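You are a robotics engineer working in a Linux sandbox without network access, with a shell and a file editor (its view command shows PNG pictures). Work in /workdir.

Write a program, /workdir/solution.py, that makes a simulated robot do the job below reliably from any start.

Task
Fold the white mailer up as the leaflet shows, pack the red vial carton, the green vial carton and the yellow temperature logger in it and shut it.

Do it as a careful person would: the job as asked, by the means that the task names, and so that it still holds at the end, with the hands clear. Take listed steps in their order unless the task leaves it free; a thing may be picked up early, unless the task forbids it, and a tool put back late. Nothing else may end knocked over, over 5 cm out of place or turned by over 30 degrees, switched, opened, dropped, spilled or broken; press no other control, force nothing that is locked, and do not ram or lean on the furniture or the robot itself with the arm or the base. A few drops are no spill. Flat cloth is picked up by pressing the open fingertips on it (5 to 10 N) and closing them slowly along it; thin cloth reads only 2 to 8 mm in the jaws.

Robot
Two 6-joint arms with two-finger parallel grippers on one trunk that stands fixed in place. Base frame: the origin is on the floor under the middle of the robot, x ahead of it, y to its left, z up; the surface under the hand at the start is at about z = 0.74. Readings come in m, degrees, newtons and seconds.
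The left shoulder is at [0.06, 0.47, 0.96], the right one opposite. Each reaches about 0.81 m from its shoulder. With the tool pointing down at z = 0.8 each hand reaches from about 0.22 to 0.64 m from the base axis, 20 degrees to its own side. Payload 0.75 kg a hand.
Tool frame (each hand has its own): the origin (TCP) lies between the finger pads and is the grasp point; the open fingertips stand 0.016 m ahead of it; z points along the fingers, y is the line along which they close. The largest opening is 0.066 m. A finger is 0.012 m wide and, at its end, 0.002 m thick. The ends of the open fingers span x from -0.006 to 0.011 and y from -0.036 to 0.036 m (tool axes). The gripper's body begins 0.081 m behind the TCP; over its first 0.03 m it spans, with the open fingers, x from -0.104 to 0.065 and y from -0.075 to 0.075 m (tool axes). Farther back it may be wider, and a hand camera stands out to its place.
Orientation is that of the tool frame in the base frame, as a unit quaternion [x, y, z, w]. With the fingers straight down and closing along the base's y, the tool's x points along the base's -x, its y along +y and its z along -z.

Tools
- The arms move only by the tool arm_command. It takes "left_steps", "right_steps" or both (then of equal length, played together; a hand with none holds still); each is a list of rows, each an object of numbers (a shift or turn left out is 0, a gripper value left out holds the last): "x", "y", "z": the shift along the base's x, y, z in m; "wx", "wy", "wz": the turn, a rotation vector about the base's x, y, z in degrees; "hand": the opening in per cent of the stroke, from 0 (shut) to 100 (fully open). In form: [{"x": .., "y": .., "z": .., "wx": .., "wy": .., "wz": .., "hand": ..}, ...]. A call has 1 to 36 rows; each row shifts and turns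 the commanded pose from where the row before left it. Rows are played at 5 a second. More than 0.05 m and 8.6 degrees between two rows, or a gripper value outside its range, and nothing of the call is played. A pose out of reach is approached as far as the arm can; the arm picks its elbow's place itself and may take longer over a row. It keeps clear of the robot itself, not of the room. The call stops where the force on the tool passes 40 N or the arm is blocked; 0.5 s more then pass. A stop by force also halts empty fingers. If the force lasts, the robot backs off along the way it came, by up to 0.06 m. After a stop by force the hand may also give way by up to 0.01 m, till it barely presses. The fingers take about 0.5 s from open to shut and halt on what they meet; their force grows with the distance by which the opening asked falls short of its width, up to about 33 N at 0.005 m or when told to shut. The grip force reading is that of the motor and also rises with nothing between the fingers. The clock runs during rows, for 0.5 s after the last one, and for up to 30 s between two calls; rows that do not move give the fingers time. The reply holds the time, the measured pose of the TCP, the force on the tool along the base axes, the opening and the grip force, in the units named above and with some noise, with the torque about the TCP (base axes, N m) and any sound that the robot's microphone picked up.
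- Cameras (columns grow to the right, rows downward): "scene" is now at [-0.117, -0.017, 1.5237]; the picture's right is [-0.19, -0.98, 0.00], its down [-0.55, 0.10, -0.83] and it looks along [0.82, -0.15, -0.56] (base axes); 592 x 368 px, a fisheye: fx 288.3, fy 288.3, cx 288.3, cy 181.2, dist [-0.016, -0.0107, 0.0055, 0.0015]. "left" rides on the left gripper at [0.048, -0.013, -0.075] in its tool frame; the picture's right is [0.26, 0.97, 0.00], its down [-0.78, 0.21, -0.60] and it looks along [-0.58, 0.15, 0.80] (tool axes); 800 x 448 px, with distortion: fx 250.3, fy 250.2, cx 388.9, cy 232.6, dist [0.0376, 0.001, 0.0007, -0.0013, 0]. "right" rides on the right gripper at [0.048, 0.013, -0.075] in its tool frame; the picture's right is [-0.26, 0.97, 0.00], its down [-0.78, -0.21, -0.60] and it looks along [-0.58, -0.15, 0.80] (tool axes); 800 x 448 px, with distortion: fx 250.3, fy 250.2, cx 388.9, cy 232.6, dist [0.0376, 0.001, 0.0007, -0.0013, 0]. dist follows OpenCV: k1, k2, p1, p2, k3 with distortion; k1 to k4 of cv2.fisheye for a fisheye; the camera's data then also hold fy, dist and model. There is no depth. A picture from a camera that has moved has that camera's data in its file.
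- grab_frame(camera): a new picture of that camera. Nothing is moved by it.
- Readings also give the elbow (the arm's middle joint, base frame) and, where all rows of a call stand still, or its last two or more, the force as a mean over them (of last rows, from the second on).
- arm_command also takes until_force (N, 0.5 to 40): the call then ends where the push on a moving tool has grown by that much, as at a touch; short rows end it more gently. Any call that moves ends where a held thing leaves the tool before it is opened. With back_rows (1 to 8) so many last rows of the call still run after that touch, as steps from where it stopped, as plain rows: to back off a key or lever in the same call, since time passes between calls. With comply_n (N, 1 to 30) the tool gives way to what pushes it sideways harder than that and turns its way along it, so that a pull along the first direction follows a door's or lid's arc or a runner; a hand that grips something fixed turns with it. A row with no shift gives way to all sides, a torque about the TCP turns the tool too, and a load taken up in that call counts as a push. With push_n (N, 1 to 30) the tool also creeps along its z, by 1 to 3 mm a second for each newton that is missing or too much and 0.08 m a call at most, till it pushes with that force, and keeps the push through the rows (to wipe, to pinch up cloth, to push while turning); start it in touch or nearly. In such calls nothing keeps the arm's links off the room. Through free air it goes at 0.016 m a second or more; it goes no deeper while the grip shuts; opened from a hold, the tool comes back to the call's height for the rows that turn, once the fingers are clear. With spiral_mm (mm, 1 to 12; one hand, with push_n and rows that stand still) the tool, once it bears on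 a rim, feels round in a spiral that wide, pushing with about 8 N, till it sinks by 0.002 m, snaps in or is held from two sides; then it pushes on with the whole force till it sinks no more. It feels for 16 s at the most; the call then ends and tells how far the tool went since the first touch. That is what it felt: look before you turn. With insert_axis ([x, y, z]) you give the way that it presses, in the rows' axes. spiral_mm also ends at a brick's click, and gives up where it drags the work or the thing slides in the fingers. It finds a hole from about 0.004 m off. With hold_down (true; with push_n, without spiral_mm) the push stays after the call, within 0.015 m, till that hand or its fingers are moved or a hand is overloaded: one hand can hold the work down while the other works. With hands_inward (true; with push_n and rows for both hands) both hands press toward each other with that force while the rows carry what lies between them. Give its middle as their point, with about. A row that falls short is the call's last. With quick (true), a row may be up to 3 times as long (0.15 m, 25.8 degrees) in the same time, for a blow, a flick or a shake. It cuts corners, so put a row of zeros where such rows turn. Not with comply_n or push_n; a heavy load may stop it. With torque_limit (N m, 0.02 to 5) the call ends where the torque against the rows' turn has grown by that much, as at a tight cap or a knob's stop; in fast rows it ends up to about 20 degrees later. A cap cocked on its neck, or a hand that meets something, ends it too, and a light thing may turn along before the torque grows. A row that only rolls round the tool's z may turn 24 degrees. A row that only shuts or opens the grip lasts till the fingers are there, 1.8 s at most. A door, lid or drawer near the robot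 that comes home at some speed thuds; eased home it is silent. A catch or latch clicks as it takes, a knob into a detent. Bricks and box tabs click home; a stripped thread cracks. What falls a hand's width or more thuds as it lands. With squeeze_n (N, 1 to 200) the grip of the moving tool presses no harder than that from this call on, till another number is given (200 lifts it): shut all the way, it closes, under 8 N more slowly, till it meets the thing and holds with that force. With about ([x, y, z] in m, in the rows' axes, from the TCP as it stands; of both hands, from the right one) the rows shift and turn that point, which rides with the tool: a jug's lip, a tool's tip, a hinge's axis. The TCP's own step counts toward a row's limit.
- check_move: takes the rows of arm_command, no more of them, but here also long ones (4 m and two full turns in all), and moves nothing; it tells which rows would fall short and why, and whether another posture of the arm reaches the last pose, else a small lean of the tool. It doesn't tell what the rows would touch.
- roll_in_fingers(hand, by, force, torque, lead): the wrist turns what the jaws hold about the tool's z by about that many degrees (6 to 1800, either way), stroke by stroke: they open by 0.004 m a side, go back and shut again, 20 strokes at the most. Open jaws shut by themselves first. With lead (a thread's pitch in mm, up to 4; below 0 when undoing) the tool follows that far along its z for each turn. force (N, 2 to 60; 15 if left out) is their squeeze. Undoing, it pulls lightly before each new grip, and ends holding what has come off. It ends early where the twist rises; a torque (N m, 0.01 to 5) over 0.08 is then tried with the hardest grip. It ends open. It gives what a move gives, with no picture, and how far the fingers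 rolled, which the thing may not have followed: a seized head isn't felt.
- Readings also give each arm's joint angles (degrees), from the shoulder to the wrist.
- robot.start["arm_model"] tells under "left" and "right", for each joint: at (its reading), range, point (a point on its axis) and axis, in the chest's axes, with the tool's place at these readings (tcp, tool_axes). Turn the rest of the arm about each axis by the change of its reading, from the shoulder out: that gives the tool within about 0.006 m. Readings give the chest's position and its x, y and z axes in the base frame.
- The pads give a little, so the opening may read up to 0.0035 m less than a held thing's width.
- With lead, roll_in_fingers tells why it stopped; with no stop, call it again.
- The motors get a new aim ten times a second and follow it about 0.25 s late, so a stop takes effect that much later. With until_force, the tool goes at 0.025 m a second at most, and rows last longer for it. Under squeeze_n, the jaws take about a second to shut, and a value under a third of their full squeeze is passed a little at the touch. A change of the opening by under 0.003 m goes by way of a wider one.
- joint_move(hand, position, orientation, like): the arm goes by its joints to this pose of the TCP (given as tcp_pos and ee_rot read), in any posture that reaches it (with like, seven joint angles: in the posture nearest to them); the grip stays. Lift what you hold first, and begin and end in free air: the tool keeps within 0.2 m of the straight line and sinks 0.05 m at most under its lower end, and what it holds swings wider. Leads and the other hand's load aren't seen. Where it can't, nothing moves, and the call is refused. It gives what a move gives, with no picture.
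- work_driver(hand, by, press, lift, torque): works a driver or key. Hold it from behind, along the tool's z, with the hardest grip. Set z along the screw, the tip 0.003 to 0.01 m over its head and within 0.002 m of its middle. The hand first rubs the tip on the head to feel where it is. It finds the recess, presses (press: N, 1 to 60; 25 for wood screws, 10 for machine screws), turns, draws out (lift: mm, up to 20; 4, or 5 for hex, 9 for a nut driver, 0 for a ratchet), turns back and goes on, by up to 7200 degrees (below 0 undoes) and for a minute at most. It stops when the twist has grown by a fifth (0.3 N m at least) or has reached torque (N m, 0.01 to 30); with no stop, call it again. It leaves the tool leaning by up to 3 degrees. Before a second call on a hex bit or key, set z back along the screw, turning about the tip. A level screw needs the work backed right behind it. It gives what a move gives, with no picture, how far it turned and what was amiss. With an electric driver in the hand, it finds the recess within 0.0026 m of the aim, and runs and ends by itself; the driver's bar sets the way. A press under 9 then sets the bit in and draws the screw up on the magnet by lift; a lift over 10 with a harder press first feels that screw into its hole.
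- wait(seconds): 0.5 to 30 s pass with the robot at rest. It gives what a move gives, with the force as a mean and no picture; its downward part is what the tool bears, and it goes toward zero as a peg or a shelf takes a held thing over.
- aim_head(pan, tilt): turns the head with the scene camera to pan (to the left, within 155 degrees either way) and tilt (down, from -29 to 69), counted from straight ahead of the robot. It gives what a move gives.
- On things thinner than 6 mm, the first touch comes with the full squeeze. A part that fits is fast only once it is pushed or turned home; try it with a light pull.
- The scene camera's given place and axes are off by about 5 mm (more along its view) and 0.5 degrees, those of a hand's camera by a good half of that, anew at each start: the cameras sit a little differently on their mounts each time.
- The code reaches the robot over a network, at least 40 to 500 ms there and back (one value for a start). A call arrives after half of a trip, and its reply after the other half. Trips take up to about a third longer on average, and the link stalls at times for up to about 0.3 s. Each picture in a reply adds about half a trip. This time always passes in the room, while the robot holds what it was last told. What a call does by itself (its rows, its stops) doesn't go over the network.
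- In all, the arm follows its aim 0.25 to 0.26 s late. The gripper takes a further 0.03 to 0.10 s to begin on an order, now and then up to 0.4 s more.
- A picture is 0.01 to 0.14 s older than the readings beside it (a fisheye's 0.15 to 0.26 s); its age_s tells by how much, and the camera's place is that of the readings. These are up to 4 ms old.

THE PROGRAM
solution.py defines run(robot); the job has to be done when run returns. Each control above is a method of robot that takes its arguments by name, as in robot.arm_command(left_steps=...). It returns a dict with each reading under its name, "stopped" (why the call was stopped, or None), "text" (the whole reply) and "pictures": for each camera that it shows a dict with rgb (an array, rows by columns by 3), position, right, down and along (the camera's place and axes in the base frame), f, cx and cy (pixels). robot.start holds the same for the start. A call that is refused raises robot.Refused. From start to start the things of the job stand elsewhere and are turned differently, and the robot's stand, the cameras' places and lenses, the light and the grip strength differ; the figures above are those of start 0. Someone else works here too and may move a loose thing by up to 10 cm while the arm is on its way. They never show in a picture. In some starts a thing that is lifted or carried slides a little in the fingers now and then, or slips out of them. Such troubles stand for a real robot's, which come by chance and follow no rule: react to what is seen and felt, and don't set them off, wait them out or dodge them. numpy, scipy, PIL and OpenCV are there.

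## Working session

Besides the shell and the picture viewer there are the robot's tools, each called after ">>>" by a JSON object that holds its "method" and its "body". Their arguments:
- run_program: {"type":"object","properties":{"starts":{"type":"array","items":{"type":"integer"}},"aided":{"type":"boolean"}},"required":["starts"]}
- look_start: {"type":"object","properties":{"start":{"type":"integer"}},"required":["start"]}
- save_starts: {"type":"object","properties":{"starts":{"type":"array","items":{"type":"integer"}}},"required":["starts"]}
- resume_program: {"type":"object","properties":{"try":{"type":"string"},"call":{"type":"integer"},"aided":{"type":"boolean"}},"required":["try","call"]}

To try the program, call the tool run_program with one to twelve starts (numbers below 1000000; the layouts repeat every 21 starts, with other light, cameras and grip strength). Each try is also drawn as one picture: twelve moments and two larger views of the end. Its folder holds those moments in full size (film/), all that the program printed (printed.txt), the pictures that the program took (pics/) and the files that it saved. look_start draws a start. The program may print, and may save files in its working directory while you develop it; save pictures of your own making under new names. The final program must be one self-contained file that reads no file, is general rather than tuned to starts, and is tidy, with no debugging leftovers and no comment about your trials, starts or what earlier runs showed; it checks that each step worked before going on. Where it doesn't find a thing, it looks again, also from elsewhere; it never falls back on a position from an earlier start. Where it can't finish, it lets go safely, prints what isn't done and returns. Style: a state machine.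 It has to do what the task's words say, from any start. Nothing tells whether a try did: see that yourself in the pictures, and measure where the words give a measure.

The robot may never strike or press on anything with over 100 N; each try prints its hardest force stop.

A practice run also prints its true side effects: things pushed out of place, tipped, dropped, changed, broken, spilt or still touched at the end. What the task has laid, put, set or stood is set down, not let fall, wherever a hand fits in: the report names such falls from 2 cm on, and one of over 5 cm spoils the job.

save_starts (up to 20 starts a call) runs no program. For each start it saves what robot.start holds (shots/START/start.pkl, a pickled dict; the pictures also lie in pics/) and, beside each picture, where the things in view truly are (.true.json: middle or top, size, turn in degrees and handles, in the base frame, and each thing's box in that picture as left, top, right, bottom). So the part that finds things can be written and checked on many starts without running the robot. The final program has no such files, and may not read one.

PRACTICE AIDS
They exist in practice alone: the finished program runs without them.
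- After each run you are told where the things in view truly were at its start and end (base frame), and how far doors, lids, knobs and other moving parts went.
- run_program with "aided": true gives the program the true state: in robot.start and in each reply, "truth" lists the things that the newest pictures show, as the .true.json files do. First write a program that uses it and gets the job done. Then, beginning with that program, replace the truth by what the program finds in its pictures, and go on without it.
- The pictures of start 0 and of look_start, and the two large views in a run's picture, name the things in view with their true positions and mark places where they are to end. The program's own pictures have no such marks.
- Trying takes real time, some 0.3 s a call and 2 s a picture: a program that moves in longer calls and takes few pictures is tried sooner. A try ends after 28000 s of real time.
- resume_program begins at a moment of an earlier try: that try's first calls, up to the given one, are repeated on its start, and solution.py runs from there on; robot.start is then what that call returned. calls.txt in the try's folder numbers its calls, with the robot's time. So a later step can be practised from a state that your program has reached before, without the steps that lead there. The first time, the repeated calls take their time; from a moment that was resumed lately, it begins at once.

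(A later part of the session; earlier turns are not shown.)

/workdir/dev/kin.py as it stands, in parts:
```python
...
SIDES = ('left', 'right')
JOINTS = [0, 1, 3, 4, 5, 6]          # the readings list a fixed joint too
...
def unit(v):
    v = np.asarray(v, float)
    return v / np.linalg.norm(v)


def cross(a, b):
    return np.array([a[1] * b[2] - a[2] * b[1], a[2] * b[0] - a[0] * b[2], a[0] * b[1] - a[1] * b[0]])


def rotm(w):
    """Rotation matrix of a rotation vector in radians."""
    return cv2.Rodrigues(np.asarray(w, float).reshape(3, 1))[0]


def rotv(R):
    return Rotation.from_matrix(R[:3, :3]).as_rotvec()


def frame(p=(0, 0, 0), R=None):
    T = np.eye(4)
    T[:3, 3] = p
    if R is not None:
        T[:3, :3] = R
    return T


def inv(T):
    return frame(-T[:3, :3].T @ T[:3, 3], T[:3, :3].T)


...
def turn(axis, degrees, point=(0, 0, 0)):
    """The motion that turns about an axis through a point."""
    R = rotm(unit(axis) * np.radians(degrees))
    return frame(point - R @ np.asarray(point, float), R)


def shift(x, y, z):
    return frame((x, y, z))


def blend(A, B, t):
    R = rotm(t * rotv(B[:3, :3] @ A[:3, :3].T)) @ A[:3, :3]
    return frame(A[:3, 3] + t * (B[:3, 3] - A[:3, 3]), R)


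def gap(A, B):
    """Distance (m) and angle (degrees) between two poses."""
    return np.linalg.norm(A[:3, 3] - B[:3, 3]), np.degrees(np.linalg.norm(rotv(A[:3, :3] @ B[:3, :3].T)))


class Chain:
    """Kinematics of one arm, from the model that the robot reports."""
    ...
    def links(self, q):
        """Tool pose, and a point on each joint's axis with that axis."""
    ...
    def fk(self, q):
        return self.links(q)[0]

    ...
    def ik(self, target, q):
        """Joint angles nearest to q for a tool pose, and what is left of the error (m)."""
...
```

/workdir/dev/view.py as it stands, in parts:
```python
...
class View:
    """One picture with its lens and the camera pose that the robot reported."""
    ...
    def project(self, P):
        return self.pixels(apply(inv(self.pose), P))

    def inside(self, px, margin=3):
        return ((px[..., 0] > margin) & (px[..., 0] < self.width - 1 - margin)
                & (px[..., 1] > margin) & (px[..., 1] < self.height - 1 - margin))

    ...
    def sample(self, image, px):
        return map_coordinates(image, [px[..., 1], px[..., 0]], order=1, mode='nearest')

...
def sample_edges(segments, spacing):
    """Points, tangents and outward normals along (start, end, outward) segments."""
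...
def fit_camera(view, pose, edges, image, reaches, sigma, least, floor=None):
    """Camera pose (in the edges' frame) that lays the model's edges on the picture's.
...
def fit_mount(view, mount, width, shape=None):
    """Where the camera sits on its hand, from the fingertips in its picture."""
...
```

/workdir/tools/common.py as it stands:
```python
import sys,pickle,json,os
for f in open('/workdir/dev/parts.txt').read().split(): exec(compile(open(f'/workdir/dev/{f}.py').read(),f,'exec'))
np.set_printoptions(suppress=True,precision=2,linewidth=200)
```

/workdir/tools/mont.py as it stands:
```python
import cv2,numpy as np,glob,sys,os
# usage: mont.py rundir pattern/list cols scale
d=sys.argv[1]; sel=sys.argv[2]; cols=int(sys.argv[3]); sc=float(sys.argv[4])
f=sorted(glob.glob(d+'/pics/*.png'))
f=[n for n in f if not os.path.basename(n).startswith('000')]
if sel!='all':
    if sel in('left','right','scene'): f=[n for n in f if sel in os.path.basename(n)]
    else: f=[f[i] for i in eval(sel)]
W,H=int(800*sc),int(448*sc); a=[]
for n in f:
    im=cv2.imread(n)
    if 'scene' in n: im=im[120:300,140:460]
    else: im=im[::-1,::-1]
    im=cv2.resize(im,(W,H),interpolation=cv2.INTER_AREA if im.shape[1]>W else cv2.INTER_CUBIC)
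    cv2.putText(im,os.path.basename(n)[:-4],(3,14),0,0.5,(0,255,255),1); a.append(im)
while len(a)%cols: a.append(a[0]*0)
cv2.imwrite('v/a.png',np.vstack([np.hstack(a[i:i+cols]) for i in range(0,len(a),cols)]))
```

```bash
cd /workdir; sed -i 's/^FINGER = .*/FINGER = (-0.0018, -0.0111, 0.0085, 0.0144, 0.0026, 0.0124, 0.0002)/' dev/view.py
python3 - <<'E'
exec(open('tools/common.py').read())
L=pickle.load(open('runs/005_start0/log.pkl','rb'))
for l in L[:-1:3]:
    h=l['cam'];v=View(l['pic']);T=frame(l['r'][h+'_tcp_pos'],Rotation.from_quat(l['r'][h+'_ee_rot']).as_matrix())
    m=inv(T)@v.reported; f=fit_mount(v,m,0.066); print(h,m[:3,3]*1e3,np.degrees(rotv(m)),f[0][:3,3]*1e3,f[2])
print({k:v for k,v in L[0]['truth'][5].items()})
E
cat > dev/model.py <<'E'


# ---------------------------------------------------------------- the mailer
# Its frame: origin on the table under the middle of the floor, x toward the lid, y left, z up.

CARD = 0.003
TABLE = 0.74


def mirrored(half):
    return half + [(u, -v) for u, v in reversed(half)]


def build_panels():
    """name -> (parent, a point of the crease, its axis, outline), all as on the flat blank."""
    table = {'floor': (None, (0, 0), (1, 0), mirrored([(-54, 93), (54, 93)])),
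             'front': ('floor', (-54, 0), (0, 1), mirrored([(-117, 90), (-54, 90)])),
             'back': ('floor', (54, 0), (0, -1), mirrored([(54, 90), (117, 90)])),
             'lid': ('back', (117, 0), (0, -1), mirrored([(117, 82), (221.5, 82)])),
             'tuck': ('lid', (221.5, 0), (0, -1),
                      mirrored([(221.5, 77.5), (258, 77.5), (268, 75), (275.5, 67), (277.5, 58)]))}
    ear = [(57, 90), (57, 135), (61, 139), (99.5, 139), (113.5, 114), (115, 90)]
    for s, side in ((1, 'left'), (-1, 'right')):
        for name, parent, v, shape in (
                ('front ear', 'front', 90, [(-u, v) for u, v in reversed(ear)]),
                ('back ear', 'back', 90, ear),
                ('outer', 'floor', 93.2, [(-55, 93.2), (-55, 156.3), (55, 156.3), (55, 93.2)]),
                ('top', side + ' outer', 156.3, [(-51, 156.3), (-51, 163.1), (51, 163.1), (51, 156.3)]),
                ('inner', side + ' top', 163.1, [(-51, 163.1), (-48, 224), (48, 224), (51, 163.1)]),
                ('wing', 'lid', 82, [(120, 82), (125, 98), (135, 111), (148, 124), (164, 135.5), (196, 135.5),
                                     (215, 82)])):
            table[side + ' ' + name] = (parent, (0, s * v), (s, 0), [(a, s * b) for a, b in shape[::s]])
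    return {name: (parent, np.r_[np.array(point) / 1000, CARD / 2], np.r_[axis, 0.0], np.array(shape) / 1000)
            for name, (parent, point, axis, shape) in table.items()}


PANELS = build_panels()


def folded(name, angles):
    """Takes points of a panel from the flat blank to where they are with the creases at these angles."""
    parent, point, axis, _ = PANELS[name]
    if parent is None:
        return np.eye(4)
    return folded(parent, angles) @ turn(axis, angles.get(name, 0), point)


def blank_edges():
    """The flat blank's free edges and its slots."""
    runs = [[(277.5, 0), (277.5, 58), (275.5, 67), (268, 75), (258, 77.5), (224, 77.5)],
            [(214, 85), (196, 135.5), (164, 135.5), (148, 124), (135, 111), (125, 98)],
            [(114.8, 95), (113.5, 114), (99.5, 139), (62, 139)], [(55, 141), (55, 154)],
            [(50.7, 165), (48, 224), (40, 224)], [(14, 224), (-14, 224)], [(-40, 224), (-48, 224), (-50.7, 165)],
            [(-55, 154), (-55, 141)], [(-62, 139), (-99.5, 139), (-113.5, 114), (-114.8, 95)],
            [(-117, 88), (-117, 13)]]
    runs += [[(u - 11.5, 89), (u + 11.5, 89), (u + 11.5, 84), (u - 11.5, 84), (u - 11.5, 89)] for u in (-27.5, 27.5)]
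    segments = []
    for run in runs:
        for a, b in zip(run, run[1:]):
            du, dv = unit(np.subtract(b, a))
            for s in (1, -1):
                segments.append(((a[0] / 1e3, s * a[1] / 1e3, CARD), (b[0] / 1e3, s * b[1] / 1e3, CARD),
                                 (dv, -s * du, 0)))
    return sample_edges(segments, 0.004)


BLANK_EDGES = blank_edges()


def on_table(x, y, yaw, z=TABLE):
    return shift(x, y, z) @ turn((0, 0, 1), yaw)


def yaw_of(T):
    return np.degrees(np.arctan2(T[1, 0], T[0, 0]))


def find_blank(view):
    """Rough place of the flat blank in a picture, by laying its shape over the table's plane; or None."""
    cell = 0.004
    x, y = np.arange(-0.1, 0.85, cell), np.arange(-0.6, 0.6, cell)
    X, Y = np.meshgrid(x, y, indexing='ij')
    px = view.project(np.stack([X, Y, np.full_like(X, TABLE)], -1))
    grey = np.where(view.inside(px), view.sample(view.pale, px), 0)
    desk = grey[(X > 0.25) & (X < 0.62) & (np.abs(Y) < 0.45) & (grey > 0)]
    low, high = np.percentile(desk, [35, 93])
    white = np.where(grey > (low + high) / 2, 1, np.where(grey > 0.65 * low, -1, 0)).astype(np.float32)
    half, best = 76, (0, None)
    for yaw in range(-90, 91, 3):
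        R = turn((0, 0, 1), yaw)[:2, :2]
        shape = np.zeros((2 * half + 1,) * 2, np.uint8)
        for panel in PANELS.values():
            cv2.fillPoly(shape, [np.round((panel[3] @ R.T)[:, ::-1] / cell + half).astype(np.int32)], 1)
        kernel = 2.0 * shape - cv2.dilate(shape, np.ones((11, 11), np.uint8))
        score = cv2.filter2D(white, -1, kernel.astype(np.float32), borderType=cv2.BORDER_CONSTANT)
        i, j = np.unravel_index(np.argmax(score), score.shape)
        if score[i, j] / np.abs(kernel).sum() > best[0]:
            best = (score[i, j] / np.abs(kernel).sum(), on_table(x[i], y[j], yaw))
    return best[1] if best[0] > 0.4 else None
E
echo kin view model > dev/parts.txt
cat > dev/rig.py <<'E'


# ---------------------------------------------------------------- the arms

TIP = shift(0.0034, 0, 0.016)        # the middle of the fingertips, in the tool frame
STROKE = 0.066
# How far a joint's command has to lead it, going down and going up in angle.
LEAD = np.radians([[-0.2, -1.85, -0.65, -0.2, -0.35, -0.3], [0.2, 0.0, 0.05, 0.3, 0.3, 0.3]])
# Errors of one arm: joint offsets, the camera's turn on its mount, the shift of the hand, sag of two joints.
ERROR_SIGMA = np.r_[np.radians([1, 1.5, 1.5, 2, 2, 2]), np.radians([0.3] * 3), [0.0015] * 3, np.radians([1.5] * 2)]


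def aim(p, along, closing):
    """Fingertip pose: at p, the fingers pointing along a direction and closing along (about) another."""
    z = unit(along)
    y = unit(np.asarray(closing, float) - z * np.dot(closing, z))
    return frame(p, np.array([cross(y, z), y, z]).T)


class Hand:
    """One arm: its readings, its command, and how its true pose differs from the read one."""

    def __init__(self, side, start):
        self.side = side
        self.sign = 1 if side == 'left' else -1
        self.chain = Chain(start['arm_model'][side], frame(start['chest position'], np.array(start['chest axes']).T))
        self.error = np.zeros(len(ERROR_SIGMA))
        self.read(start)
        self.mount = inv(self.tcp) @ View(start['pictures'][side]).reported
        self.mount_read = self.mount
        self.command, self.goal, self.lead = self.tcp, self.q, np.zeros(6)

    def read(self, reply):
        self.tcp = frame(reply[self.side + '_tcp_pos'], Rotation.from_quat(reply[self.side + '_ee_rot']).as_matrix())
        self.q = self.chain.ik(self.tcp, np.radians(np.array(reply[self.side + '_joint angles'])[JOINTS]))[0]
        self.width = reply[self.side + '_gripper_width']
        self.force = np.array(reply[self.side + '_wrist_force'])

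    def offsets(self, q, error):
        _, points, axes = self.chain.links(q)
        lever = lambda j, k: cross(points[k] - points[j], (0, 0, -1)) @ axes[j]
        sag = [0, error[12] * (lever(1, 2) + 2 * lever(1, 5) - 1.2), error[13] * (3 * lever(2, 5) - 0.8), 0, 0, 0]
        return error[:6] + sag

    def true_tcp(self, q, error=None):
        error = self.error if error is None else error
        return self.chain.fk(q + self.offsets(q, error)) @ frame(error[9:12])

    def camera(self, q, error=None):
        error = self.error if error is None else error
        turned = rotm(error[6:9])
        tip = TIP[:3, 3]
        return self.true_tcp(q, error) @ frame(tip - turned @ tip, turned) @ self.mount

    @property
    def tip(self):
        """True pose of the fingertips."""
        return self.true_tcp(self.q) @ TIP

    @property
    def aimed(self):
        """Where the fingertips were last told to be."""
        return self.true_tcp(self.goal) @ TIP

    def joints_for(self, tip, q):
        """Joint readings at which the fingertips truly have this pose, and by how much that falls short."""
        q, miss = self.chain.ik(tip @ inv(TIP) @ frame(-self.error[9:12]), q + self.error[:6])
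        return q - self.offsets(q - self.error[:6], self.error), miss

    def row_to(self, goal, lead):
        """The row that commands these joint readings, with this lead over the friction."""
        T = self.chain.fk(goal + lead)
        d, w = T[:3, 3] - self.command[:3, 3], np.degrees(rotv(T @ inv(self.command)))
        self.command, self.goal, self.lead = T, goal, lead
        return {key: float(value) for key, value in zip(('x', 'y', 'z', 'wx', 'wy', 'wz'), np.r_[d, w])}

    def row_along(self, goal):
        return self.row_to(goal, np.clip(self.lead + 10 * (goal - self.goal), *LEAD))

    def stopped(self):
        self.command, self.goal, self.lead = self.tcp, self.q, np.zeros(6)


class Trouble(Exception):
    """A step did not work."""


class Rig:
    """Both arms and the cameras."""

    def __init__(self, robot):
        self.robot = robot
        self.reply = robot.start
        self.hands = {side: Hand(side, robot.start) for side in SIDES}
        self.left, self.right = self.hands['left'], self.hands['right']

    def take(self, reply):
        self.reply = reply
        for hand in self.hands.values():
            hand.read(reply)
        return reply

    def jump(self, hand, tip):
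        """Goes by the joints through free air; afterwards the commanded pose is known exactly."""
        q, _ = hand.joints_for(tip, hand.q)
        T = hand.chain.fk(q)
        self.take(self.robot.joint_move(hand=hand.side, position=T[:3, 3].tolist(),
                                        orientation=Rotation.from_matrix(T[:3, :3]).as_quat().tolist(),
                                        like=np.degrees(np.insert(q, 2, 0)).tolist()))
        hand.command, hand.goal, hand.lead = T, hand.q, q - hand.q

    def play(self, rows, **options):
        """Plays rows for one or both hands; returns why it was stopped, or None."""
        count = len(next(iter(rows.values())))
        for first in range(0, count, 36):
            steps = {hand.side + '_steps': part[first:first + 36] for hand, part in rows.items()}
            reply = self.take(self.robot.arm_command(**steps, **options))
            if reply['stopped']:
                for hand in rows:
                    hand.stopped()
                print('STOP', reply['stopped'])
                return reply['stopped']
        return None

    def move(self, paths, speed=0.12, spin=30, opening=None, settle=0, **options):
        """Takes the fingertips along paths (hand -> pose or list of poses, of equal lengths)."""
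        paths = {hand: [hand.aimed] + (path if isinstance(path, list) else [path]) for hand, path in paths.items()}
        legs = len(next(iter(paths.values()))) - 1
        cost = [max(max(d / speed, a / spin) for d, a in (gap(path[i], path[i + 1]) for path in paths.values()))
                for i in range(legs)]
        clock = np.r_[0, np.cumsum(np.array(cost) + 1e-6)]
        count = int(np.ceil(clock[-1] * 5))
        goals = {hand: [] for hand in paths}
        for hand, path in paths.items():
            q = hand.goal
            for t in np.arange(1, count + 1) * clock[-1] / count:
                i = min(np.searchsorted(clock, t) - 1, legs - 1)
                q, miss = hand.joints_for(blend(path[i], path[i + 1], (t - clock[i]) / (clock[i + 1] - clock[i])), q)
                if miss > 0.003:
                    raise Trouble(f'the {hand.side} hand cannot reach {np.round(path[i + 1][:3, 3], 3)}')
                goals[hand].append(q)
        rows = {hand: [hand.row_along(q) for q in goals[hand]] for hand in paths}
        for hand, width in (opening or {}).items():
            rows[hand][0]['hand'] = float(np.clip(100 * width / STROKE, 0, 100))
        why = self.play(rows, **options)
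        if not why and settle:
            self.settle(list(paths), settle)
        return why

    def settle(self, hands, tries=2, within=0.001):
        """Corrects for what the friction has left between goal and reading."""
        for _ in range(tries):
            rows = {}
            for hand in hands:
                off = gap(hand.tip, hand.aimed)
                if off[0] > within or off[1] > 1.0:
                    e = hand.goal - hand.q
                    edge = np.where(e > 0, np.maximum(LEAD[1], hand.lead), np.minimum(LEAD[0], hand.lead))
                    near = np.abs(edge - hand.lead) < np.radians(0.25)
                    lead = np.where(near, hand.lead + e, edge)
                    lead = np.where(np.abs(e) < np.radians(0.07), hand.lead, lead)
                    rows[hand] = [hand.row_to(hand.goal, np.clip(lead, LEAD[0] - 0.015, LEAD[1] + 0.015)), {'x': 0}]
            if not rows:
                return
            self.play(rows)

    def grip(self, widths, **options):
        self.play({hand: [{'hand': float(np.clip(100 * w / STROKE, 0, 100))}, {'x': 0}] for hand, w in widths.items()},
                  **options)

    def look(self, hand=None):
        """A picture from a hand (with the camera's true pose) or from the head."""
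        name = hand.side if hand else 'scene'
        reply = self.robot.grab_frame(camera=name)
        view = View(reply['pictures'][name])
        view.hand = hand
        if hand:
            view.q = hand.chain.ik(view.reported @ inv(hand.mount_read), hand.q)[0]
            view.pose = hand.camera(view.q)
            view.opening = hand.width
        debug_view(self, view, reply)
        return view
E
cat > dev/calib.py <<'E'


# ---------------------------------------------------------------- calibration on the flat blank

def sight_blank(view, box, wide=True):
    """Fits the flat blank in a hand's picture. Returns the camera's pose in its frame and the fit's weight."""
    floor = 0.55 * np.median(view.pale[view.pale > 45])
    reaches = (30, 20, 12, 8, 5, 3, 3) if wide else (10, 6, 4, 3, 3)
    pose, info, count = fit_camera(view, inv(box) @ view.pose, BLANK_EDGES, view.pale, reaches,
                                   (0.006, np.radians(1.5)), 14, min(floor, 48))
    return (pose, info) if count > 90 else None


def calibrate(hands, sightings, box):
    """Finds the arms' errors and the blank's place that agree best with all sightings."""
    from_x = lambda x: shift(0, 0, x[3]) @ box @ shift(x[0], x[1], 0) @ turn((0, 0, 1), np.degrees(x[2]))
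    size = len(ERROR_SIGMA)
    play = np.diag(np.r_[[0.0007] * 3, [np.radians(0.15)] * 3] ** 2)
    weights = [np.linalg.cholesky(np.linalg.inv(4 * np.linalg.inv(info) + play)).T for _, _, info in sightings]

    def residuals(x):
        errors = {hand: x[4 + size * i:4 + size * (i + 1)] for i, hand in enumerate(hands)}
        out = [x[:4] / (0.05, 0.05, 0.2, 0.002)] + [e / ERROR_SIGMA for e in errors.values()]
        for (view, pose, _), weight in zip(sightings, weights):
            model = inv(from_x(x)) @ view.hand.camera(view.q, errors[view.hand])
            out.append(weight @ np.r_[model[:3, 3] - pose[:3, 3], rotv(model @ inv(pose))])
        return np.concatenate(out)

    x = np.r_[np.zeros(4), np.concatenate([hand.error for hand in hands])]
    for _ in range(3):
        r = residuals(x)
        J = np.stack([(residuals(x + d) - r) / 1e-5 for d in np.eye(len(x)) * 1e-5], 1)
        w = 1 / np.sqrt(1 + (r / 3) ** 2)
        x = x - np.linalg.lstsq(J * w[:, None], r * w, rcond=None)[0]
    for i, hand in enumerate(hands):
        hand.error = x[4 + size * i:4 + size * (i + 1)]
    return from_x(x), float(np.sqrt(np.mean(residuals(x) ** 2)))
E
echo kin view model rig calib > dev/parts.txt
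cat > dev/debug.py <<'E'
import pickle
np.set_printoptions(suppress=True, precision=1, linewidth=200)
LOG = []
TRUTH = {}
def debug_view(rig, view, reply):
    name = view.hand.side if view.hand else 'scene'
    for t in reply.get('truth') or []:
        TRUTH[t['name'].replace('white mailer ', '')] = dict(t, time=rig.reply['time'])
    LOG.append(dict(cam=name, pic=reply['pictures'][name], pose=view.pose, truth=reply.get('truth'), time=rig.reply['time'],
                    q={s: h.q for s, h in rig.hands.items()}, lead={s: h.lead for s, h in rig.hands.items()}, tip={s: h.tip for s, h in rig.hands.items()},
                    width={s: h.width for s, h in rig.hands.items()}, box=getattr(rig, 'box', None)))
def debug_save():
    pickle.dump(LOG, open('log.pkl', 'wb'))
E
cat > tools/t1.py <<'E'
exec(open('tools/common.py').read())
import time
L=pickle.load(open('runs/005_start0/log.pkl','rb'));st=pickle.load(open('shots/0/start.pkl','rb'))
t=time.time();box=find_blank(View(L[-1]['pic'])); print(box[:3,3]*1e3,yaw_of(box),time.time()-t)
H={s:Hand(s,st) for s in SIDES}; S=[]
for l in L[:-1]:
    h=H[l['cam']]; h.read(l['r']); v=View(l['pic']); v.hand=h
    if not hasattr(h,'ok'): h.mount_read=inv(h.tcp)@v.reported; h.mount=fit_mount(v,h.mount_read,0.066)[0]; h.ok=1
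    v.q=h.chain.ik(v.reported@inv(h.mount_read),h.q)[0]; v.pose=h.camera(v.q)
    f=sight_blank(v,box)
    if f: S.append((v,*f))
print(len(S),time.time()-t)
box,rms=calibrate(list(H.values()),S,box); print(box[:3,3]*1e3,yaw_of(box),rms,time.time()-t)
for h in H.values(): print(np.degrees(h.error[:9]),h.error[9:12]*1e3,np.degrees(h.error[12:]))
for v,p,_ in S:
    a=box@p@inv(v.hand.mount)@TIP; b=v.hand.camera(v.q)@inv(v.hand.mount)@TIP; print((a-b)[:3,3]*1e3,np.degrees(rotv(a@inv(b))))
E
python3 tools/t1.py
```

```text
right [ 48.4   12.46 -76.17] [-25.56 -33.34 100.72] [ 46.32  10.04 -69.27] 82
right [ 47.88  13.43 -76.01] [-25.62 -33.29 100.85] [ 46.58  10.11 -69.76] 88
right [ 48.59  12.51 -76.13] [-25.67 -33.29 100.8 ] [ 46.46  10.04 -69.51] 87
right [ 47.85  12.7  -75.94] [-25.62 -33.33 100.81] [ 46.54  10.   -69.77] 98
left [ 47.32 -11.46 -75.25] [-31.12 -24.05  72.38] [ 49.47 -10.9  -72.16] 95
left [ 47.45 -11.49 -75.46] [-31.15 -23.91  72.45] [ 49.34 -11.17 -72.14] 90
left [ 48.46 -11.13 -74.72] [-31.19 -23.97  72.39] [ 49.45 -11.02 -72.16] 100
left [ 47.15 -11.54 -75.04] [-31.07 -23.86  72.47] [ 49.11 -11.01 -71.92] 100
{'name': 'white mailer back wall', 'centre': [0.405, -0.051, 0.741], 'moves': 'turns', 'axis': [-0.28, -0.96, 0.0], 'pivot': [0.375, -0.043, 0.741], 'now': -0.0, 'shut_open': [90.0, 0.0]}
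[340. -28. 740.] -14.999999999999998 0.31429624557495117
22 1.7508351802825928
[324.25 -31.12 739.31] -17.103542458859803 0.4856928419389576 2.363665819168091
[ 0.4   0.2  -0.26  1.17 -1.69  0.53 -0.06  0.19 -0.01] [-1.08  0.99 -0.72] [-0.05  0.06]
[-0.84  0.62 -0.51 -0.53  2.   -1.36 -0.25 -0.04 -0.03] [-0.06 -0.07 -2.05] [-0.33  0.42]
[ 0.13 -0.5   0.09] [0.09 0.02 0.04]
[-0.23  0.73  0.27] [-0.18 -0.09 -0.07]
[ 0.06 -0.47 -0.18] [ 0.14 -0.12  0.06]
[ 0.13 -0.2  -0.43] [ 0.13 -0.07  0.07]
[-0.62  0.26 -0.13] [ 0.03 -0.02 -0.12]
[-1.   -0.32 -0.02] [-0.01 -0.09 -0.3 ]
[0.55 0.02 0.4 ] [-0.14  0.1   0.07]
[-0.09  0.35 -0.65] [ 0.05 -0.08 -0.05]
[ 0.04 -0.2   0.49] [ 0.01  0.05 -0.01]
[-0.08  0.81 -0.12] [-0.11 -0.09  0.02]
[ 0.43 -0.46  0.04] [0.04 0.08 0.02]
[ 0.17  0.7  -0.29] [-0.03 -0.   -0.01]
[ 0.27 -0.21  0.66] [-0.11  0.13 -0.03]
[ 0.14 -0.49  0.01] [ 0.07  0.07 -0.08]
[-0.16 -0.3   0.12] [0.18 0.02 0.08]
[ 0.67  0.38 -0.99] [-0.11  0.04 -0.09]
[-0.56 -0.86  0.29] [ 0.16 -0.01  0.19]
[-0.23 -0.02  0.17] [ 0.03 -0.01  0.04]
[-0.07  0.26  0.69] [0.07 0.01 0.04]
[-0.07  0.09 -0.37] [-0.04 -0.13  0.04]
[-0.63 -0.28 -0.25] [-0.05 -0.3  -0.13]
[ 0.37  0.5  -0.03] [-0.06 -0.01 -0.01]
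```

```bash
cd /workdir; cat > dev/job0.py <<'E'
def finger(p, along, closing, which, width):
    """Fingertip pose that has the end of one finger's pad (which = +-1 along the closing line) at p."""
    return aim(p, along, closing) @ shift(0, -which * width / 2, 0)

def park(hand):
    return aim((0.33, hand.sign * 0.36, 1.02), (0, 0, -1), (0, 1, 0))

def survey(rig):
    for hand in rig.hands.values():
        rig.jump(hand, park(hand))
    rig.take(rig.robot.aim_head(pan=0, tilt=48))
    box = find_blank(rig.look())
    print('blank', box[:3, 3] * 1e3, yaw_of(box))
    seen = []
    for hand in rig.hands.values():
        s = hand.sign
        c = box[:3, 3]
        for k, (p, lean, roll) in enumerate((((0.02, 0.10, 0.15), (-0.35, -0.35), 0), ((0.0, 0.10, 0.10), (0, -0.35), 70), ((0.0, 0.06, 0.08), (0, -0.8), 0))):
            along = (lean[0], s * lean[1], -1)
            rig.move({hand: aim(c + np.array(p) * (1, s, 1), along, (0, 1, 0)) @ turn((0, 0, 1), s * roll)}, speed=0.2, spin=38)
            view = rig.look(hand)
            if k == 0:
                hand.mount_read = inv(hand.tcp) @ view.reported
                hand.mount, _, n = fit_mount(view, hand.mount_read, hand.width)
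                view.pose = hand.camera(view.q)
            fit = sight_blank(view, box)
            if fit:
                seen.append((view, *fit))
                box, rms = calibrate(list(rig.hands.values()), seen, box)
            print(hand.side, fit is not None, rms, box[:3, 3] * 1e3, yaw_of(box))
        rig.move({hand: aim(c + (0, s * 0.22, 0.14), (0, -s * 0.5, -1), (0, 1, 0))}, speed=0.2)
    rig.box = box
E
cat >> dev/debug.py <<'E'
import base64
RESUME = None
class Counted:
    def __init__(s, robot, n=0): s._r = robot; s.n = n; s.start = robot.start; s.Refused = robot.Refused
    def __getattr__(s, k):
        f = getattr(s._r, k)
        def g(**kw):
            s.n += 1
            return f(**kw)
        return g
def checkpoint(rig, name, extra=None):
    r = rig.robot; rig.robot = None; rep = rig.reply; rig.reply = {k: v for k, v in rep.items() if k != 'pictures'}
    pickle.dump((r.n, rig.__dict__, extra), open(f'ck_{name}.pkl', 'wb')); rig.robot = r
    print('CHECKPOINT', name, r.n, 't', rep['time'])
def make_rig(robot):
    if RESUME is None:
        return Rig(Counted(robot)), None
    import io
    class U(pickle.Unpickler):
        def find_class(s, m, n): return globals()[n] if n in ('Hand', 'Chain', 'Rig', 'View') else super().find_class(m, n)
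    n, d, extra = U(io.BytesIO(base64.b64decode(RESUME))).load()
    rig = Rig.__new__(Rig); rig.__dict__.update(d); rig.robot = Counted(robot, n)
    return rig, extra
def angles_now(rig, *names):
    T = {t['name'].replace('white mailer ', ''): t for t in rig.last_truth}
    s = ' '.join(f"{n}={t['now']:.0f}" for n, t in T.items() if 'now' in t and (abs(t['now']) > 0.5 or n in names))
    m = T.get('white mailer')
    return s + (f" | box {m['centre']} {m['yaw']} tilt {m['tilt']}" if m else '')
def report(rig, tag, hand=None, cam='none'):
    if cam != 'none': rig.look(cam)
    else: rig.last_truth = rig.reply.get('truth') or []
    extra = ''
    if hand: extra = f"tip {(inv(rig.box) @ hand.tip)[:3, 3] * 1e3} off {(inv(rig.box) @ hand.tip - inv(rig.box) @ hand.aimed)[:3, 3] * 1e3} F {hand.force}"
    print(f"[{rig.robot.n}] {tag}", extra, angles_now(rig))
E
sed -i "s/^    name = view.hand.side if view.hand else 'scene'/&\n    rig.last_truth = reply.get('truth') or []/" dev/debug.py
cat > tools/build.py <<'E'
import sys,base64,os
os.chdir('/workdir')
# build.py exp [ckpt file]
src=''.join(open(f'dev/{f}.py').read()+'\n' for f in open('dev/parts.txt').read().split()+['debug']+sys.argv[1].split(','))
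if len(sys.argv)>2:
    src=src.replace('RESUME = None','RESUME = %r'%base64.b64encode(open(sys.argv[2],'rb').read()).decode())
open('solution.py','w').write(src); compile(src,'s','exec')
E
cat > dev/e4.py <<'E'
def run(robot):
  try:
    rig,_=make_rig(robot)
    if RESUME is None:
        survey(rig); checkpoint(rig,'survey')
    B=rig.box; L,R=rig.left,rig.right
    hold=lambda z: B@aim((0,0.03,z),(0,-0.7,-1),(1,0,0))
    hold=lambda z: B@aim((0,0.04,z),(0,-0.7,-1),(-1,0,0))
    rig.move({L:hold(0.03)},settle=2); report(rig,'above',L)
    for z in (0.006,0.002,-0.002,-0.006,-0.010):
        rig.move({L:hold(z)},speed=0.03); report(rig,f'hold {z}',L)
    W=0.066
    f=lambda v,z: B@finger((0.08,-v,z),(0,1,-1),(0,1,1),-1,W)
    rig.move({R:[f(0.17,0.06),f(0.15,0.01)]},settle=2); report(rig,'pre',R,R)
    rig.move({R:f(0.148,0.0)},speed=0.03); report(rig,'down',R)
    rig.move({R:f(0.135,0.0)},speed=0.02); report(rig,'push',R,R)
    rig.move({R:f(0.133,0.008)},speed=0.02); report(rig,'lift',R,R)
    rig.move({R:f(0.125,0.015)},speed=0.02); report(rig,'lift',R,R)
    for v in (0.11,0.092,0.075,0.06):
        rig.move({R:f(v,0.022)},speed=0.04); report(rig,f'fold {v}',R,R)
        rig.move({R:f(0.135,0.015)},speed=0.06); report(rig,f'released',R,R)
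    rig.robot.wait(seconds=20); report(rig,'later',R,R)
    rig.look()
  finally: debug_save()
E
python3 tools/build.py job0,e4
```

```text
(no output)
```

>>> {"method": "run_program", "body": {"starts": [0], "aided": true}}

```text
start 0: the program crashed; ended at 25 s after 18 calls; force stops 0; side effects: none; picture: runs/008_start0/film.png
truly, at the start (base frame, m): white mailer middle [0.323, -0.028, 0.741], turned -106.0 degrees; red vial carton middle [0.319, 0.277, 0.756], turned -115.0 degrees; white mailer inside top [0.327, -0.029, 0.743], turned -106.0 degrees; green vial carton middle [0.436, 0.258, 0.756], turned -93.0 degrees; yellow temperature logger middle [0.35, -0.436, 0.749], turned -130.0 degrees; white mailer left wall top middle [0.367, 0.126, 0.741], turned to 0.0 degrees (shut 90.0, open 0.0); white mailer left outer wall middle [0.358, 0.092, 0.741], turned to -0.0 degrees (shut 90.0, open 0.0); white mailer left front ear middle [0.274, 0.105, 0.741], turned to -0.0 degrees (shut 90.0, open 0.0); white mailer left inner wall middle [0.377, 0.159, 0.741], turned to 0.0 degrees (shut 90.0, open 0.0); white mailer right back ear middle [0.372, -0.16, 0.741], turned to 0.0 degrees (shut 90.0, open 0.0); white mailer right outer wall middle [0.288, -0.148, 0.741], turned to -0.0 degrees (shut 90.0, open 0.0); white mailer right wall top middle [0.278, -0.181, 0.741], turned to 0.0 degrees (shut 90.0, open 0.0); white mailer left back ear middle [0.435, 0.058, 0.741], turned to 0.0 degrees (shut 90.0, open 0.0); white mailer right inner wall middle [0.269, -0.214, 0.741], turned to 0.0 degrees (shut 90.0, open 0.0); white mailer back wall middle [0.405, -0.051, 0.741], turned to -0.0 degrees (shut 90.0, open 0.0); white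 mailer front wall middle [0.241, -0.004, 0.741], turned to 0.0 degrees (shut 90.0, open 0.0)
truly, at the end (base frame, m): white mailer middle [0.323, -0.028, 0.741], turned -106.0 degrees; red vial carton middle [0.319, 0.277, 0.756], turned -115.0 degrees; white mailer inside top [0.327, -0.029, 0.743], turned -106.0 degrees; green vial carton middle [0.436, 0.258, 0.756], turned -93.0 degrees; yellow temperature logger middle [0.35, -0.436, 0.749], turned -130.0 degrees; white mailer left inner wall middle [0.377, 0.159, 0.741], turned to 0.0 degrees (shut 90.0, open 0.0); white mailer right inner wall middle [0.269, -0.214, 0.741], turned to 0.0 degrees (shut 90.0, open 0.0); white mailer left wall top middle [0.367, 0.126, 0.741], turned to 0.0 degrees (shut 90.0, open 0.0); white mailer right wall top middle [0.278, -0.181, 0.741], turned to 0.0 degrees (shut 90.0, open 0.0); white mailer right back ear middle [0.372, -0.16, 0.741], turned to 0.0 degrees (shut 90.0, open 0.0); white mailer right outer wall middle [0.288, -0.148, 0.741], turned to -0.0 degrees (shut 90.0, open 0.0); white mailer left outer wall middle [0.358, 0.092, 0.741], turned to -0.0 degrees (shut 90.0, open 0.0); white mailer left front ear middle [0.274, 0.105, 0.741], turned to -0.0 degrees (shut 90.0, open 0.0); white mailer right lid wing middle [0.456, -0.176, 0.741], turned to 0.0 degrees (shut 90.0, open 0.0); white mailer left back ear middle [0.435, 0.058, 0.741], turned to 0.0 degrees (shut 90.0, open 0.0); white mailer right front ear middle [0.21, -0.113, 0.741], turned to -0.0 degrees (shut 90.0, open 0.0)
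truly, parts that move: white mailer left wall top turns from 90 (shut) to 0 (open) degrees: 0 at the start, 0 to 0 on the way, 0 at the end; white mailer left outer wall turns from 90 (shut) to 0 (open) degrees: -0 at the start, -0 to -0 on the way, -0 at the end; white mailer left front ear turns from 90 (shut) to 0 (open) degrees: -0 at the start, -0 to -0 on the way, -0 at the end; white mailer left inner wall turns from 90 (shut) to 0 (open) degrees: 0 at the start, 0 to 0 on the way, 0 at the end; white mailer right back ear turns from 90 (shut) to 0 (open) degrees: 0 at the start, 0 to 0 on the way, 0 at the end; white mailer right outer wall turns from 90 (shut) to 0 (open) degrees: -0 at the start, -0 to -0 on the way, -0 at the end; white mailer right wall top turns from 90 (shut) to 0 (open) degrees: 0 at the start, 0 to 0 on the way, 0 at the end; white mailer left back ear turns from 90 (shut) to 0 (open) degrees: 0 at the start, 0 to 0 on the way, 0 at the end
blank [340. -24. 740.] -14.999999999999998
left True 0.12961482972667746 [322.2 -26.  740.1] -17.861455587996495
left True 0.25388070885514696 [326.3 -28.9 740. ] -17.06071765759554
left True 0.2830424976162823 [326.8 -28.9 739.8] -16.829069897074834
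right True 0.312624721135544 [321.8 -30.4 739.9] -17.428872604583407
right True 0.353826858232041 [323.  -30.2 739.9] -17.276540666874666
right True 0.38594431222772346 [324.8 -31.1 739.3] -16.995288143012825
Traceback (most recent call last):
  File "solution.py", line 673, in run
    survey(rig); checkpoint(rig,'survey')
                 ~~~~~~~~~~^^^^^^^^^^^^^^
  File "solution.py", line 613, in checkpoint
    pickle.dump((r.n, rig.__dict__, extra), open(f'ck_{name}.pkl', 'wb')); rig.robot = r
    ~~~~~~~~~~~^^^^^^^^^^^^^^^^^^^^^^^^^^^^^^^^^^^^^^^^^^^^^^^^^^^^^^^^^^
_pickle.PicklingError: Can't pickle <class '<run_path>.Hand'>: import of module '<run_path>' failed
```

```bash
cd /workdir; python3 - <<'E'
s=open('dev/debug.py').read()
a=s.index('def checkpoint');b=s.index('def angles_now')
s=s[:a]+'''import io, types
class _P(pickle.Pickler):
    def persistent_id(s, o):
        if isinstance(o, type) and o.__module__ == Rig.__module__: return o.__name__
        if isinstance(o, Counted): return 'ROBOT'
    def reducer_override(s, o):
        if isinstance(o, View): return (int, ())
        if type(o).__module__ == Rig.__module__ and not isinstance(o, (type, Counted)): return (object.__new__, (type(o),), o.__dict__)
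        return NotImplemented
def checkpoint(rig, name, extra=None):
    rig.reply = {k: v for k, v in rig.reply.items() if k != 'pictures'}
    with open(f'ck_{name}.pkl', 'wb') as f: _P(f).dump((rig.robot.n, rig, extra))
    print('CHECKPOINT', name, rig.robot.n, 't', rig.reply['time'])
def make_rig(robot):
    c = Counted(robot)
    if RESUME is None:
        return Rig(c), None
    class U(pickle.Unpickler):
        def persistent_load(s, n): return c if n == 'ROBOT' else globals()[n]
    c.n, rig, extra = U(io.BytesIO(base64.b64decode(RESUME))).load()
    return rig, extra
'''+s[b:]
open('dev/debug.py','w').write(s)
E
cat > tools/t2.py <<'E'
exec(open('tools/common.py').read()); exec(open('dev/debug.py').read())
class Rb: start=pickle.load(open('shots/0/start.pkl','rb')); Refused=None
rig,_=make_rig(Rb); os.chdir('/tmp'); checkpoint(rig,'x')
RESUME=base64.b64encode(open('/tmp/ck_x.pkl','rb').read()); rig,_=make_rig(Rb); print(rig.left.tip,rig.robot.n,rig.left is rig.hands['left'])
E
python3 tools/t2.py; python3 tools/build.py job0,e4
```

```text
CHECKPOINT x 0 t 0.0
[[-1.   0.  -0.   0.3]
 [ 0.   1.   0.   0.1]
 [ 0.   0.  -1.   1. ]
 [ 0.   0.   0.   1. ]] 0 True
```

>>> {"method": "run_program", "body": {"starts": [0], "aided": true}}

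```text
start 0: the program ran to its end; ended at 81 s after 54 calls; force stops 1, the hardest at 49 N; side effects: mailer is still touched; picture: runs/009_start0/film.png
truly, at the start (base frame, m): white mailer middle [0.323, -0.028, 0.741], turned -106.0 degrees; red vial carton middle [0.319, 0.277, 0.756], turned -115.0 degrees; white mailer inside top [0.327, -0.029, 0.743], turned -106.0 degrees; green vial carton middle [0.436, 0.258, 0.756], turned -93.0 degrees; yellow temperature logger middle [0.35, -0.436, 0.749], turned -130.0 degrees; white mailer left wall top middle [0.367, 0.126, 0.741], turned to 0.0 degrees (shut 90.0, open 0.0); white mailer left outer wall middle [0.358, 0.092, 0.741], turned to -0.0 degrees (shut 90.0, open 0.0); white mailer left front ear middle [0.274, 0.105, 0.741], turned to -0.0 degrees (shut 90.0, open 0.0); white mailer left inner wall middle [0.377, 0.159, 0.741], turned to 0.0 degrees (shut 90.0, open 0.0); white mailer right back ear middle [0.372, -0.16, 0.741], turned to 0.0 degrees (shut 90.0, open 0.0); white mailer right outer wall middle [0.288, -0.148, 0.741], turned to -0.0 degrees (shut 90.0, open 0.0); white mailer right wall top middle [0.278, -0.181, 0.741], turned to 0.0 degrees (shut 90.0, open 0.0); white mailer left back ear middle [0.435, 0.058, 0.741], turned to 0.0 degrees (shut 90.0, open 0.0); white mailer right inner wall middle [0.269, -0.214, 0.741], turned to 0.0 degrees (shut 90.0, open 0.0); white mailer back wall middle [0.405, -0.051, 0.741], turned to -0.0 degrees (shut 90.0, open 0.0); white mailer front wall middle [0.241, -0.004, 0.741], turned to 0.0 degrees (shut 90.0, open 0.0)
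truly, at the end (base frame, m): white mailer middle [0.331, -0.027, 0.741], turned -102.0 degrees; red vial carton middle [0.319, 0.277, 0.756], turned -115.0 degrees; white mailer inside top [0.334, -0.028, 0.743], turned -102.0 degrees; green vial carton middle [0.436, 0.258, 0.756], turned -93.0 degrees; yellow temperature logger middle [0.35, -0.436, 0.749], turned -130.0 degrees; white mailer right back ear middle [0.39, -0.155, 0.742], turned to 0.0 degrees (shut 90.0, open 0.0); white mailer left outer wall middle [0.356, 0.095, 0.742], turned to 0.0 degrees (shut 90.0, open 0.0); white mailer right outer wall middle [0.305, -0.149, 0.742], turned to 0.1 degrees (shut 90.0, open 0.0); white mailer right wall top middle [0.298, -0.184, 0.742], turned to -0.0 degrees (shut 90.0, open 0.0); white mailer back wall middle [0.414, -0.044, 0.742], turned to 0.0 degrees (shut 90.0, open 0.0); white mailer front wall middle [0.247, -0.01, 0.742], turned to 0.1 degrees (shut 90.0, open 0.0); white mailer left back ear middle [0.436, 0.067, 0.742], turned to 0.0 degrees (shut 90.0, open 0.0); white mailer right inner wall middle [0.291, -0.217, 0.742], turned to -0.0 degrees (shut 90.0, open 0.0); white mailer left front ear middle [0.271, 0.101, 0.742], turned to 0.0 degrees (shut 90.0, open 0.0); white mailer left wall top middle [0.363, 0.13, 0.742], turned to -0.0 degrees (shut 90.0, open 0.0); white mailer right lid wing middle [0.476, -0.164, 0.742], turned to -0.0 degrees (shut 90.0, open 0.0)
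truly, parts that move: white mailer left wall top turns from 90 (shut) to 0 (open) degrees: 0 at the start, 0 to 0 on the way, -0 at the end; white mailer left outer wall turns from 90 (shut) to 0 (open) degrees: -0 at the start, -0 to 0.1 on the way, 0 at the end; white mailer left front ear turns from 90 (shut) to 0 (open) degrees: -0 at the start, -0 to -0 on the way, 0 at the end; white mailer left inner wall turns from 90 (shut) to 0 (open) degrees: 0 at the start, 0 to 0 on the way, -0 at the end; white mailer right back ear turns from 90 (shut) to 0 (open) degrees: 0 at the start, 0 to 8.1 on the way, 0 at the end; white mailer right outer wall turns from 90 (shut) to 0 (open) degrees: -0 at the start, -0 to 0.2 on the way, 0.1 at the end; white mailer right wall top turns from 90 (shut) to 0 (open) degrees: 0 at the start, 0 to 0 on the way, -0 at the end; white mailer left back ear turns from 90 (shut) to 0 (open) degrees: 0 at the start, 0 to 0 on the way, 0 at the end
.028, 0.741] -106.0 tilt 0
[22] hold 0.006 tip [ 1.1 41.9  5.2] off [ 1.1  1.9 -0.8] F [-6.1  7.3  6.9]  | box [0.323, -0.028, 0.741] -106.0 tilt 0
[23] hold 0.002 tip [ 2.7 40.3  4.9] off [2.7 0.3 2.9] F [-6.3  9.1  9.1]  | box [0.324, -0.029, 0.741] -106.0 tilt 0
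[24] hold -0.002 tip [ 4.2 38.6  5. ] off [ 4.2 -1.4  7. ] F [-5.8 11.6 15.7]  | box [0.325, -0.031, 0.741] -106.0 tilt 0
[25] hold -0.006 tip [ 5.4 37.8  4.8] off [ 5.4 -2.2 10.8] F [-5.8 10.2 16.7]  | box [0.325, -0.033, 0.741] -106.0 tilt 0
[26] hold -0.01 tip [ 6.9 36.1  5. ] off [ 6.9 -3.9 15. ] F [-7.1 11.8 19.8]  | box [0.327, -0.035, 0.741] -106.0 tilt 0
[28] pre tip [  80.  -127.    32.9] off [-0.  -0.3 -0.4] F [-5.5 -3.8  5.5]  | box [0.327, -0.035, 0.741] -105.0 tilt 0
[29] down tip [  80.7 -124.3   24.3] off [0.7 0.4 0.9] F [-5.  -2.9  7.4]  | box [0.327, -0.035, 0.741] -105.0 tilt 0
STOP stopped in row 4 (right hand): the force on the tool passed its limit at 49 N (the readings are from after the stop); the commanded pose is now the measured one
[31] push tip [  82.6 -123.2   24.1] off [0. 0. 0.] F [ 0.4 -1.1  4.9]  | box [0.327, -0.035, 0.741] -105.0 tilt 0
[33] lift tip [  89.2 -114.1   32.1] off [ 9.2 -4.4  0.8] F [  1.3 -10.   -7.1] right back ear=8 | box [0.331, -0.033, 0.741] -103.0 tilt 0
[35] lift tip [  87.3 -102.8   40.5] off [ 7.3 -1.2  2.2] F [-0.6 -1.2 -7.8]  | box [0.331, -0.027, 0.741] -102.0 tilt 0
[37] fold 0.11 tip [ 82.2 -84.5  48.4] off [2.2 2.2 3.1] F [-0.7 -1.7 -7. ]  | box [0.331, -0.027, 0.741] -102.0 tilt 0
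[39] released tip [  81.8 -107.9   43.6] off [1.8 3.8 5.3] F [ 5.   3.5 -8.6]  | box [0.331, -0.027, 0.741] -102.0 tilt 0
[41] fold 0.092 tip [ 82.  -66.3  48.9] off [2.  2.3 3.6] F [-5.  -5.7  6.2]  | box [0.331, -0.027, 0.741] -102.0 tilt 0
[43] released tip [  82.7 -107.1   42.6] off [2.7 4.5 4.3] F [ 6.6  5.5 -6.6]  | box [0.331, -0.027, 0.741] -102.0 tilt 0
[45] fold 0.075 tip [ 82.1 -48.9  48.3] off [2.1 2.7 3. ] F [-6.8 -6.   3.5]  | box [0.331, -0.027, 0.741] -102.0 tilt 0
[47] released tip [  82.5 -108.1   44.2] off [2.5 3.6 5.9] F [ 4.4  4.2 -8.6]  | box [0.331, -0.027, 0.741] -102.0 tilt 0
[49] fold 0.06 tip [ 81.9 -35.   48.8] off [1.9 1.7 3.4] F [-6.3 -7.2  3.9]  | box [0.331, -0.027, 0.741] -102.0 tilt 0
[51] released tip [  82.5 -107.7   42.7] off [2.5 4.  4.4] F [ 7.2  3.9 -7. ]  | box [0.331, -0.027, 0.741] -102.0 tilt 0
[53] later tip [  82.5 -107.7   42.7] off [2.5 4.  4.4] F [ 7.2  3.9 -7. ]  | box [0.331, -0.027, 0.741] -102.0 tilt 0
```

```bash
cd /workdir; python3 tools/mont.py runs/009_start0 "[7,8,9,10,11,-1]" 3 0.62; grep -n "\[2[01]\]" runs/009_start0/printed.txt
```

```text
9:[21] above tip [-2.6 41.5 26.4] off [-2.6  1.5 -3.6] F [ 7.1 -8.8 -5.8]  | box [0.323, -0.028, 0.741] -106.0 tilt 0
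```

View /workdir/v/a.png

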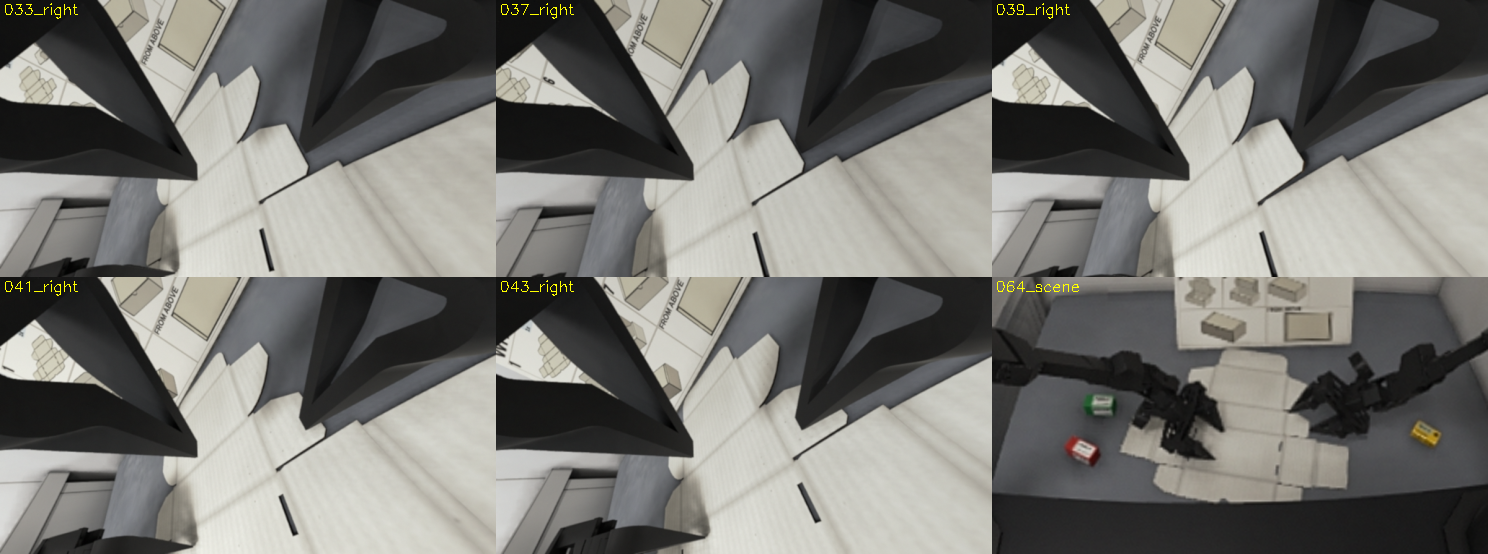

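```bash
cd /workdir
cat > dev/e5.py <<'E'
def run(robot):
    rig,_=make_rig(robot); R=rig.right; out=[]; rng=np.random.default_rng(1)
    def rec(): out.append((R.goal+R.lead,R.q,R.force,np.array(rig.reply['right_ft_torque'])))
    rig.grip({R:0})
    for p,along in (((0.24,-0.32),(0.2,0.4,-1)),((0.48,-0.27),(0.6,0.6,-1))):
        f=lambda z: aim((*p,z),along,(0,1,0))
        rig.jump(R,f(0.85)); rig.move({R:f(0.76)}); rig.move({R:f(0.725)},speed=0.03); rec()
        q=R.q.copy(); base=R.goal+R.lead-q
        base=np.array([0,0.03,0.005,0,0,0])
        for i in range(22):
            lead=base+np.radians(rng.uniform(-1,1,6)*[0.4,0.8,0.5,0.8,0.8,0.8])
            rig.play({R:[R.row_to(q,lead),{'x':0},{'x':0},{'x':0}]}); rec()
        rig.move({R:f(0.85)})
    pickle.dump(out,open('log.pkl','wb'))
E
python3 tools/build.py job0,e5
```

```text
(no output)
```

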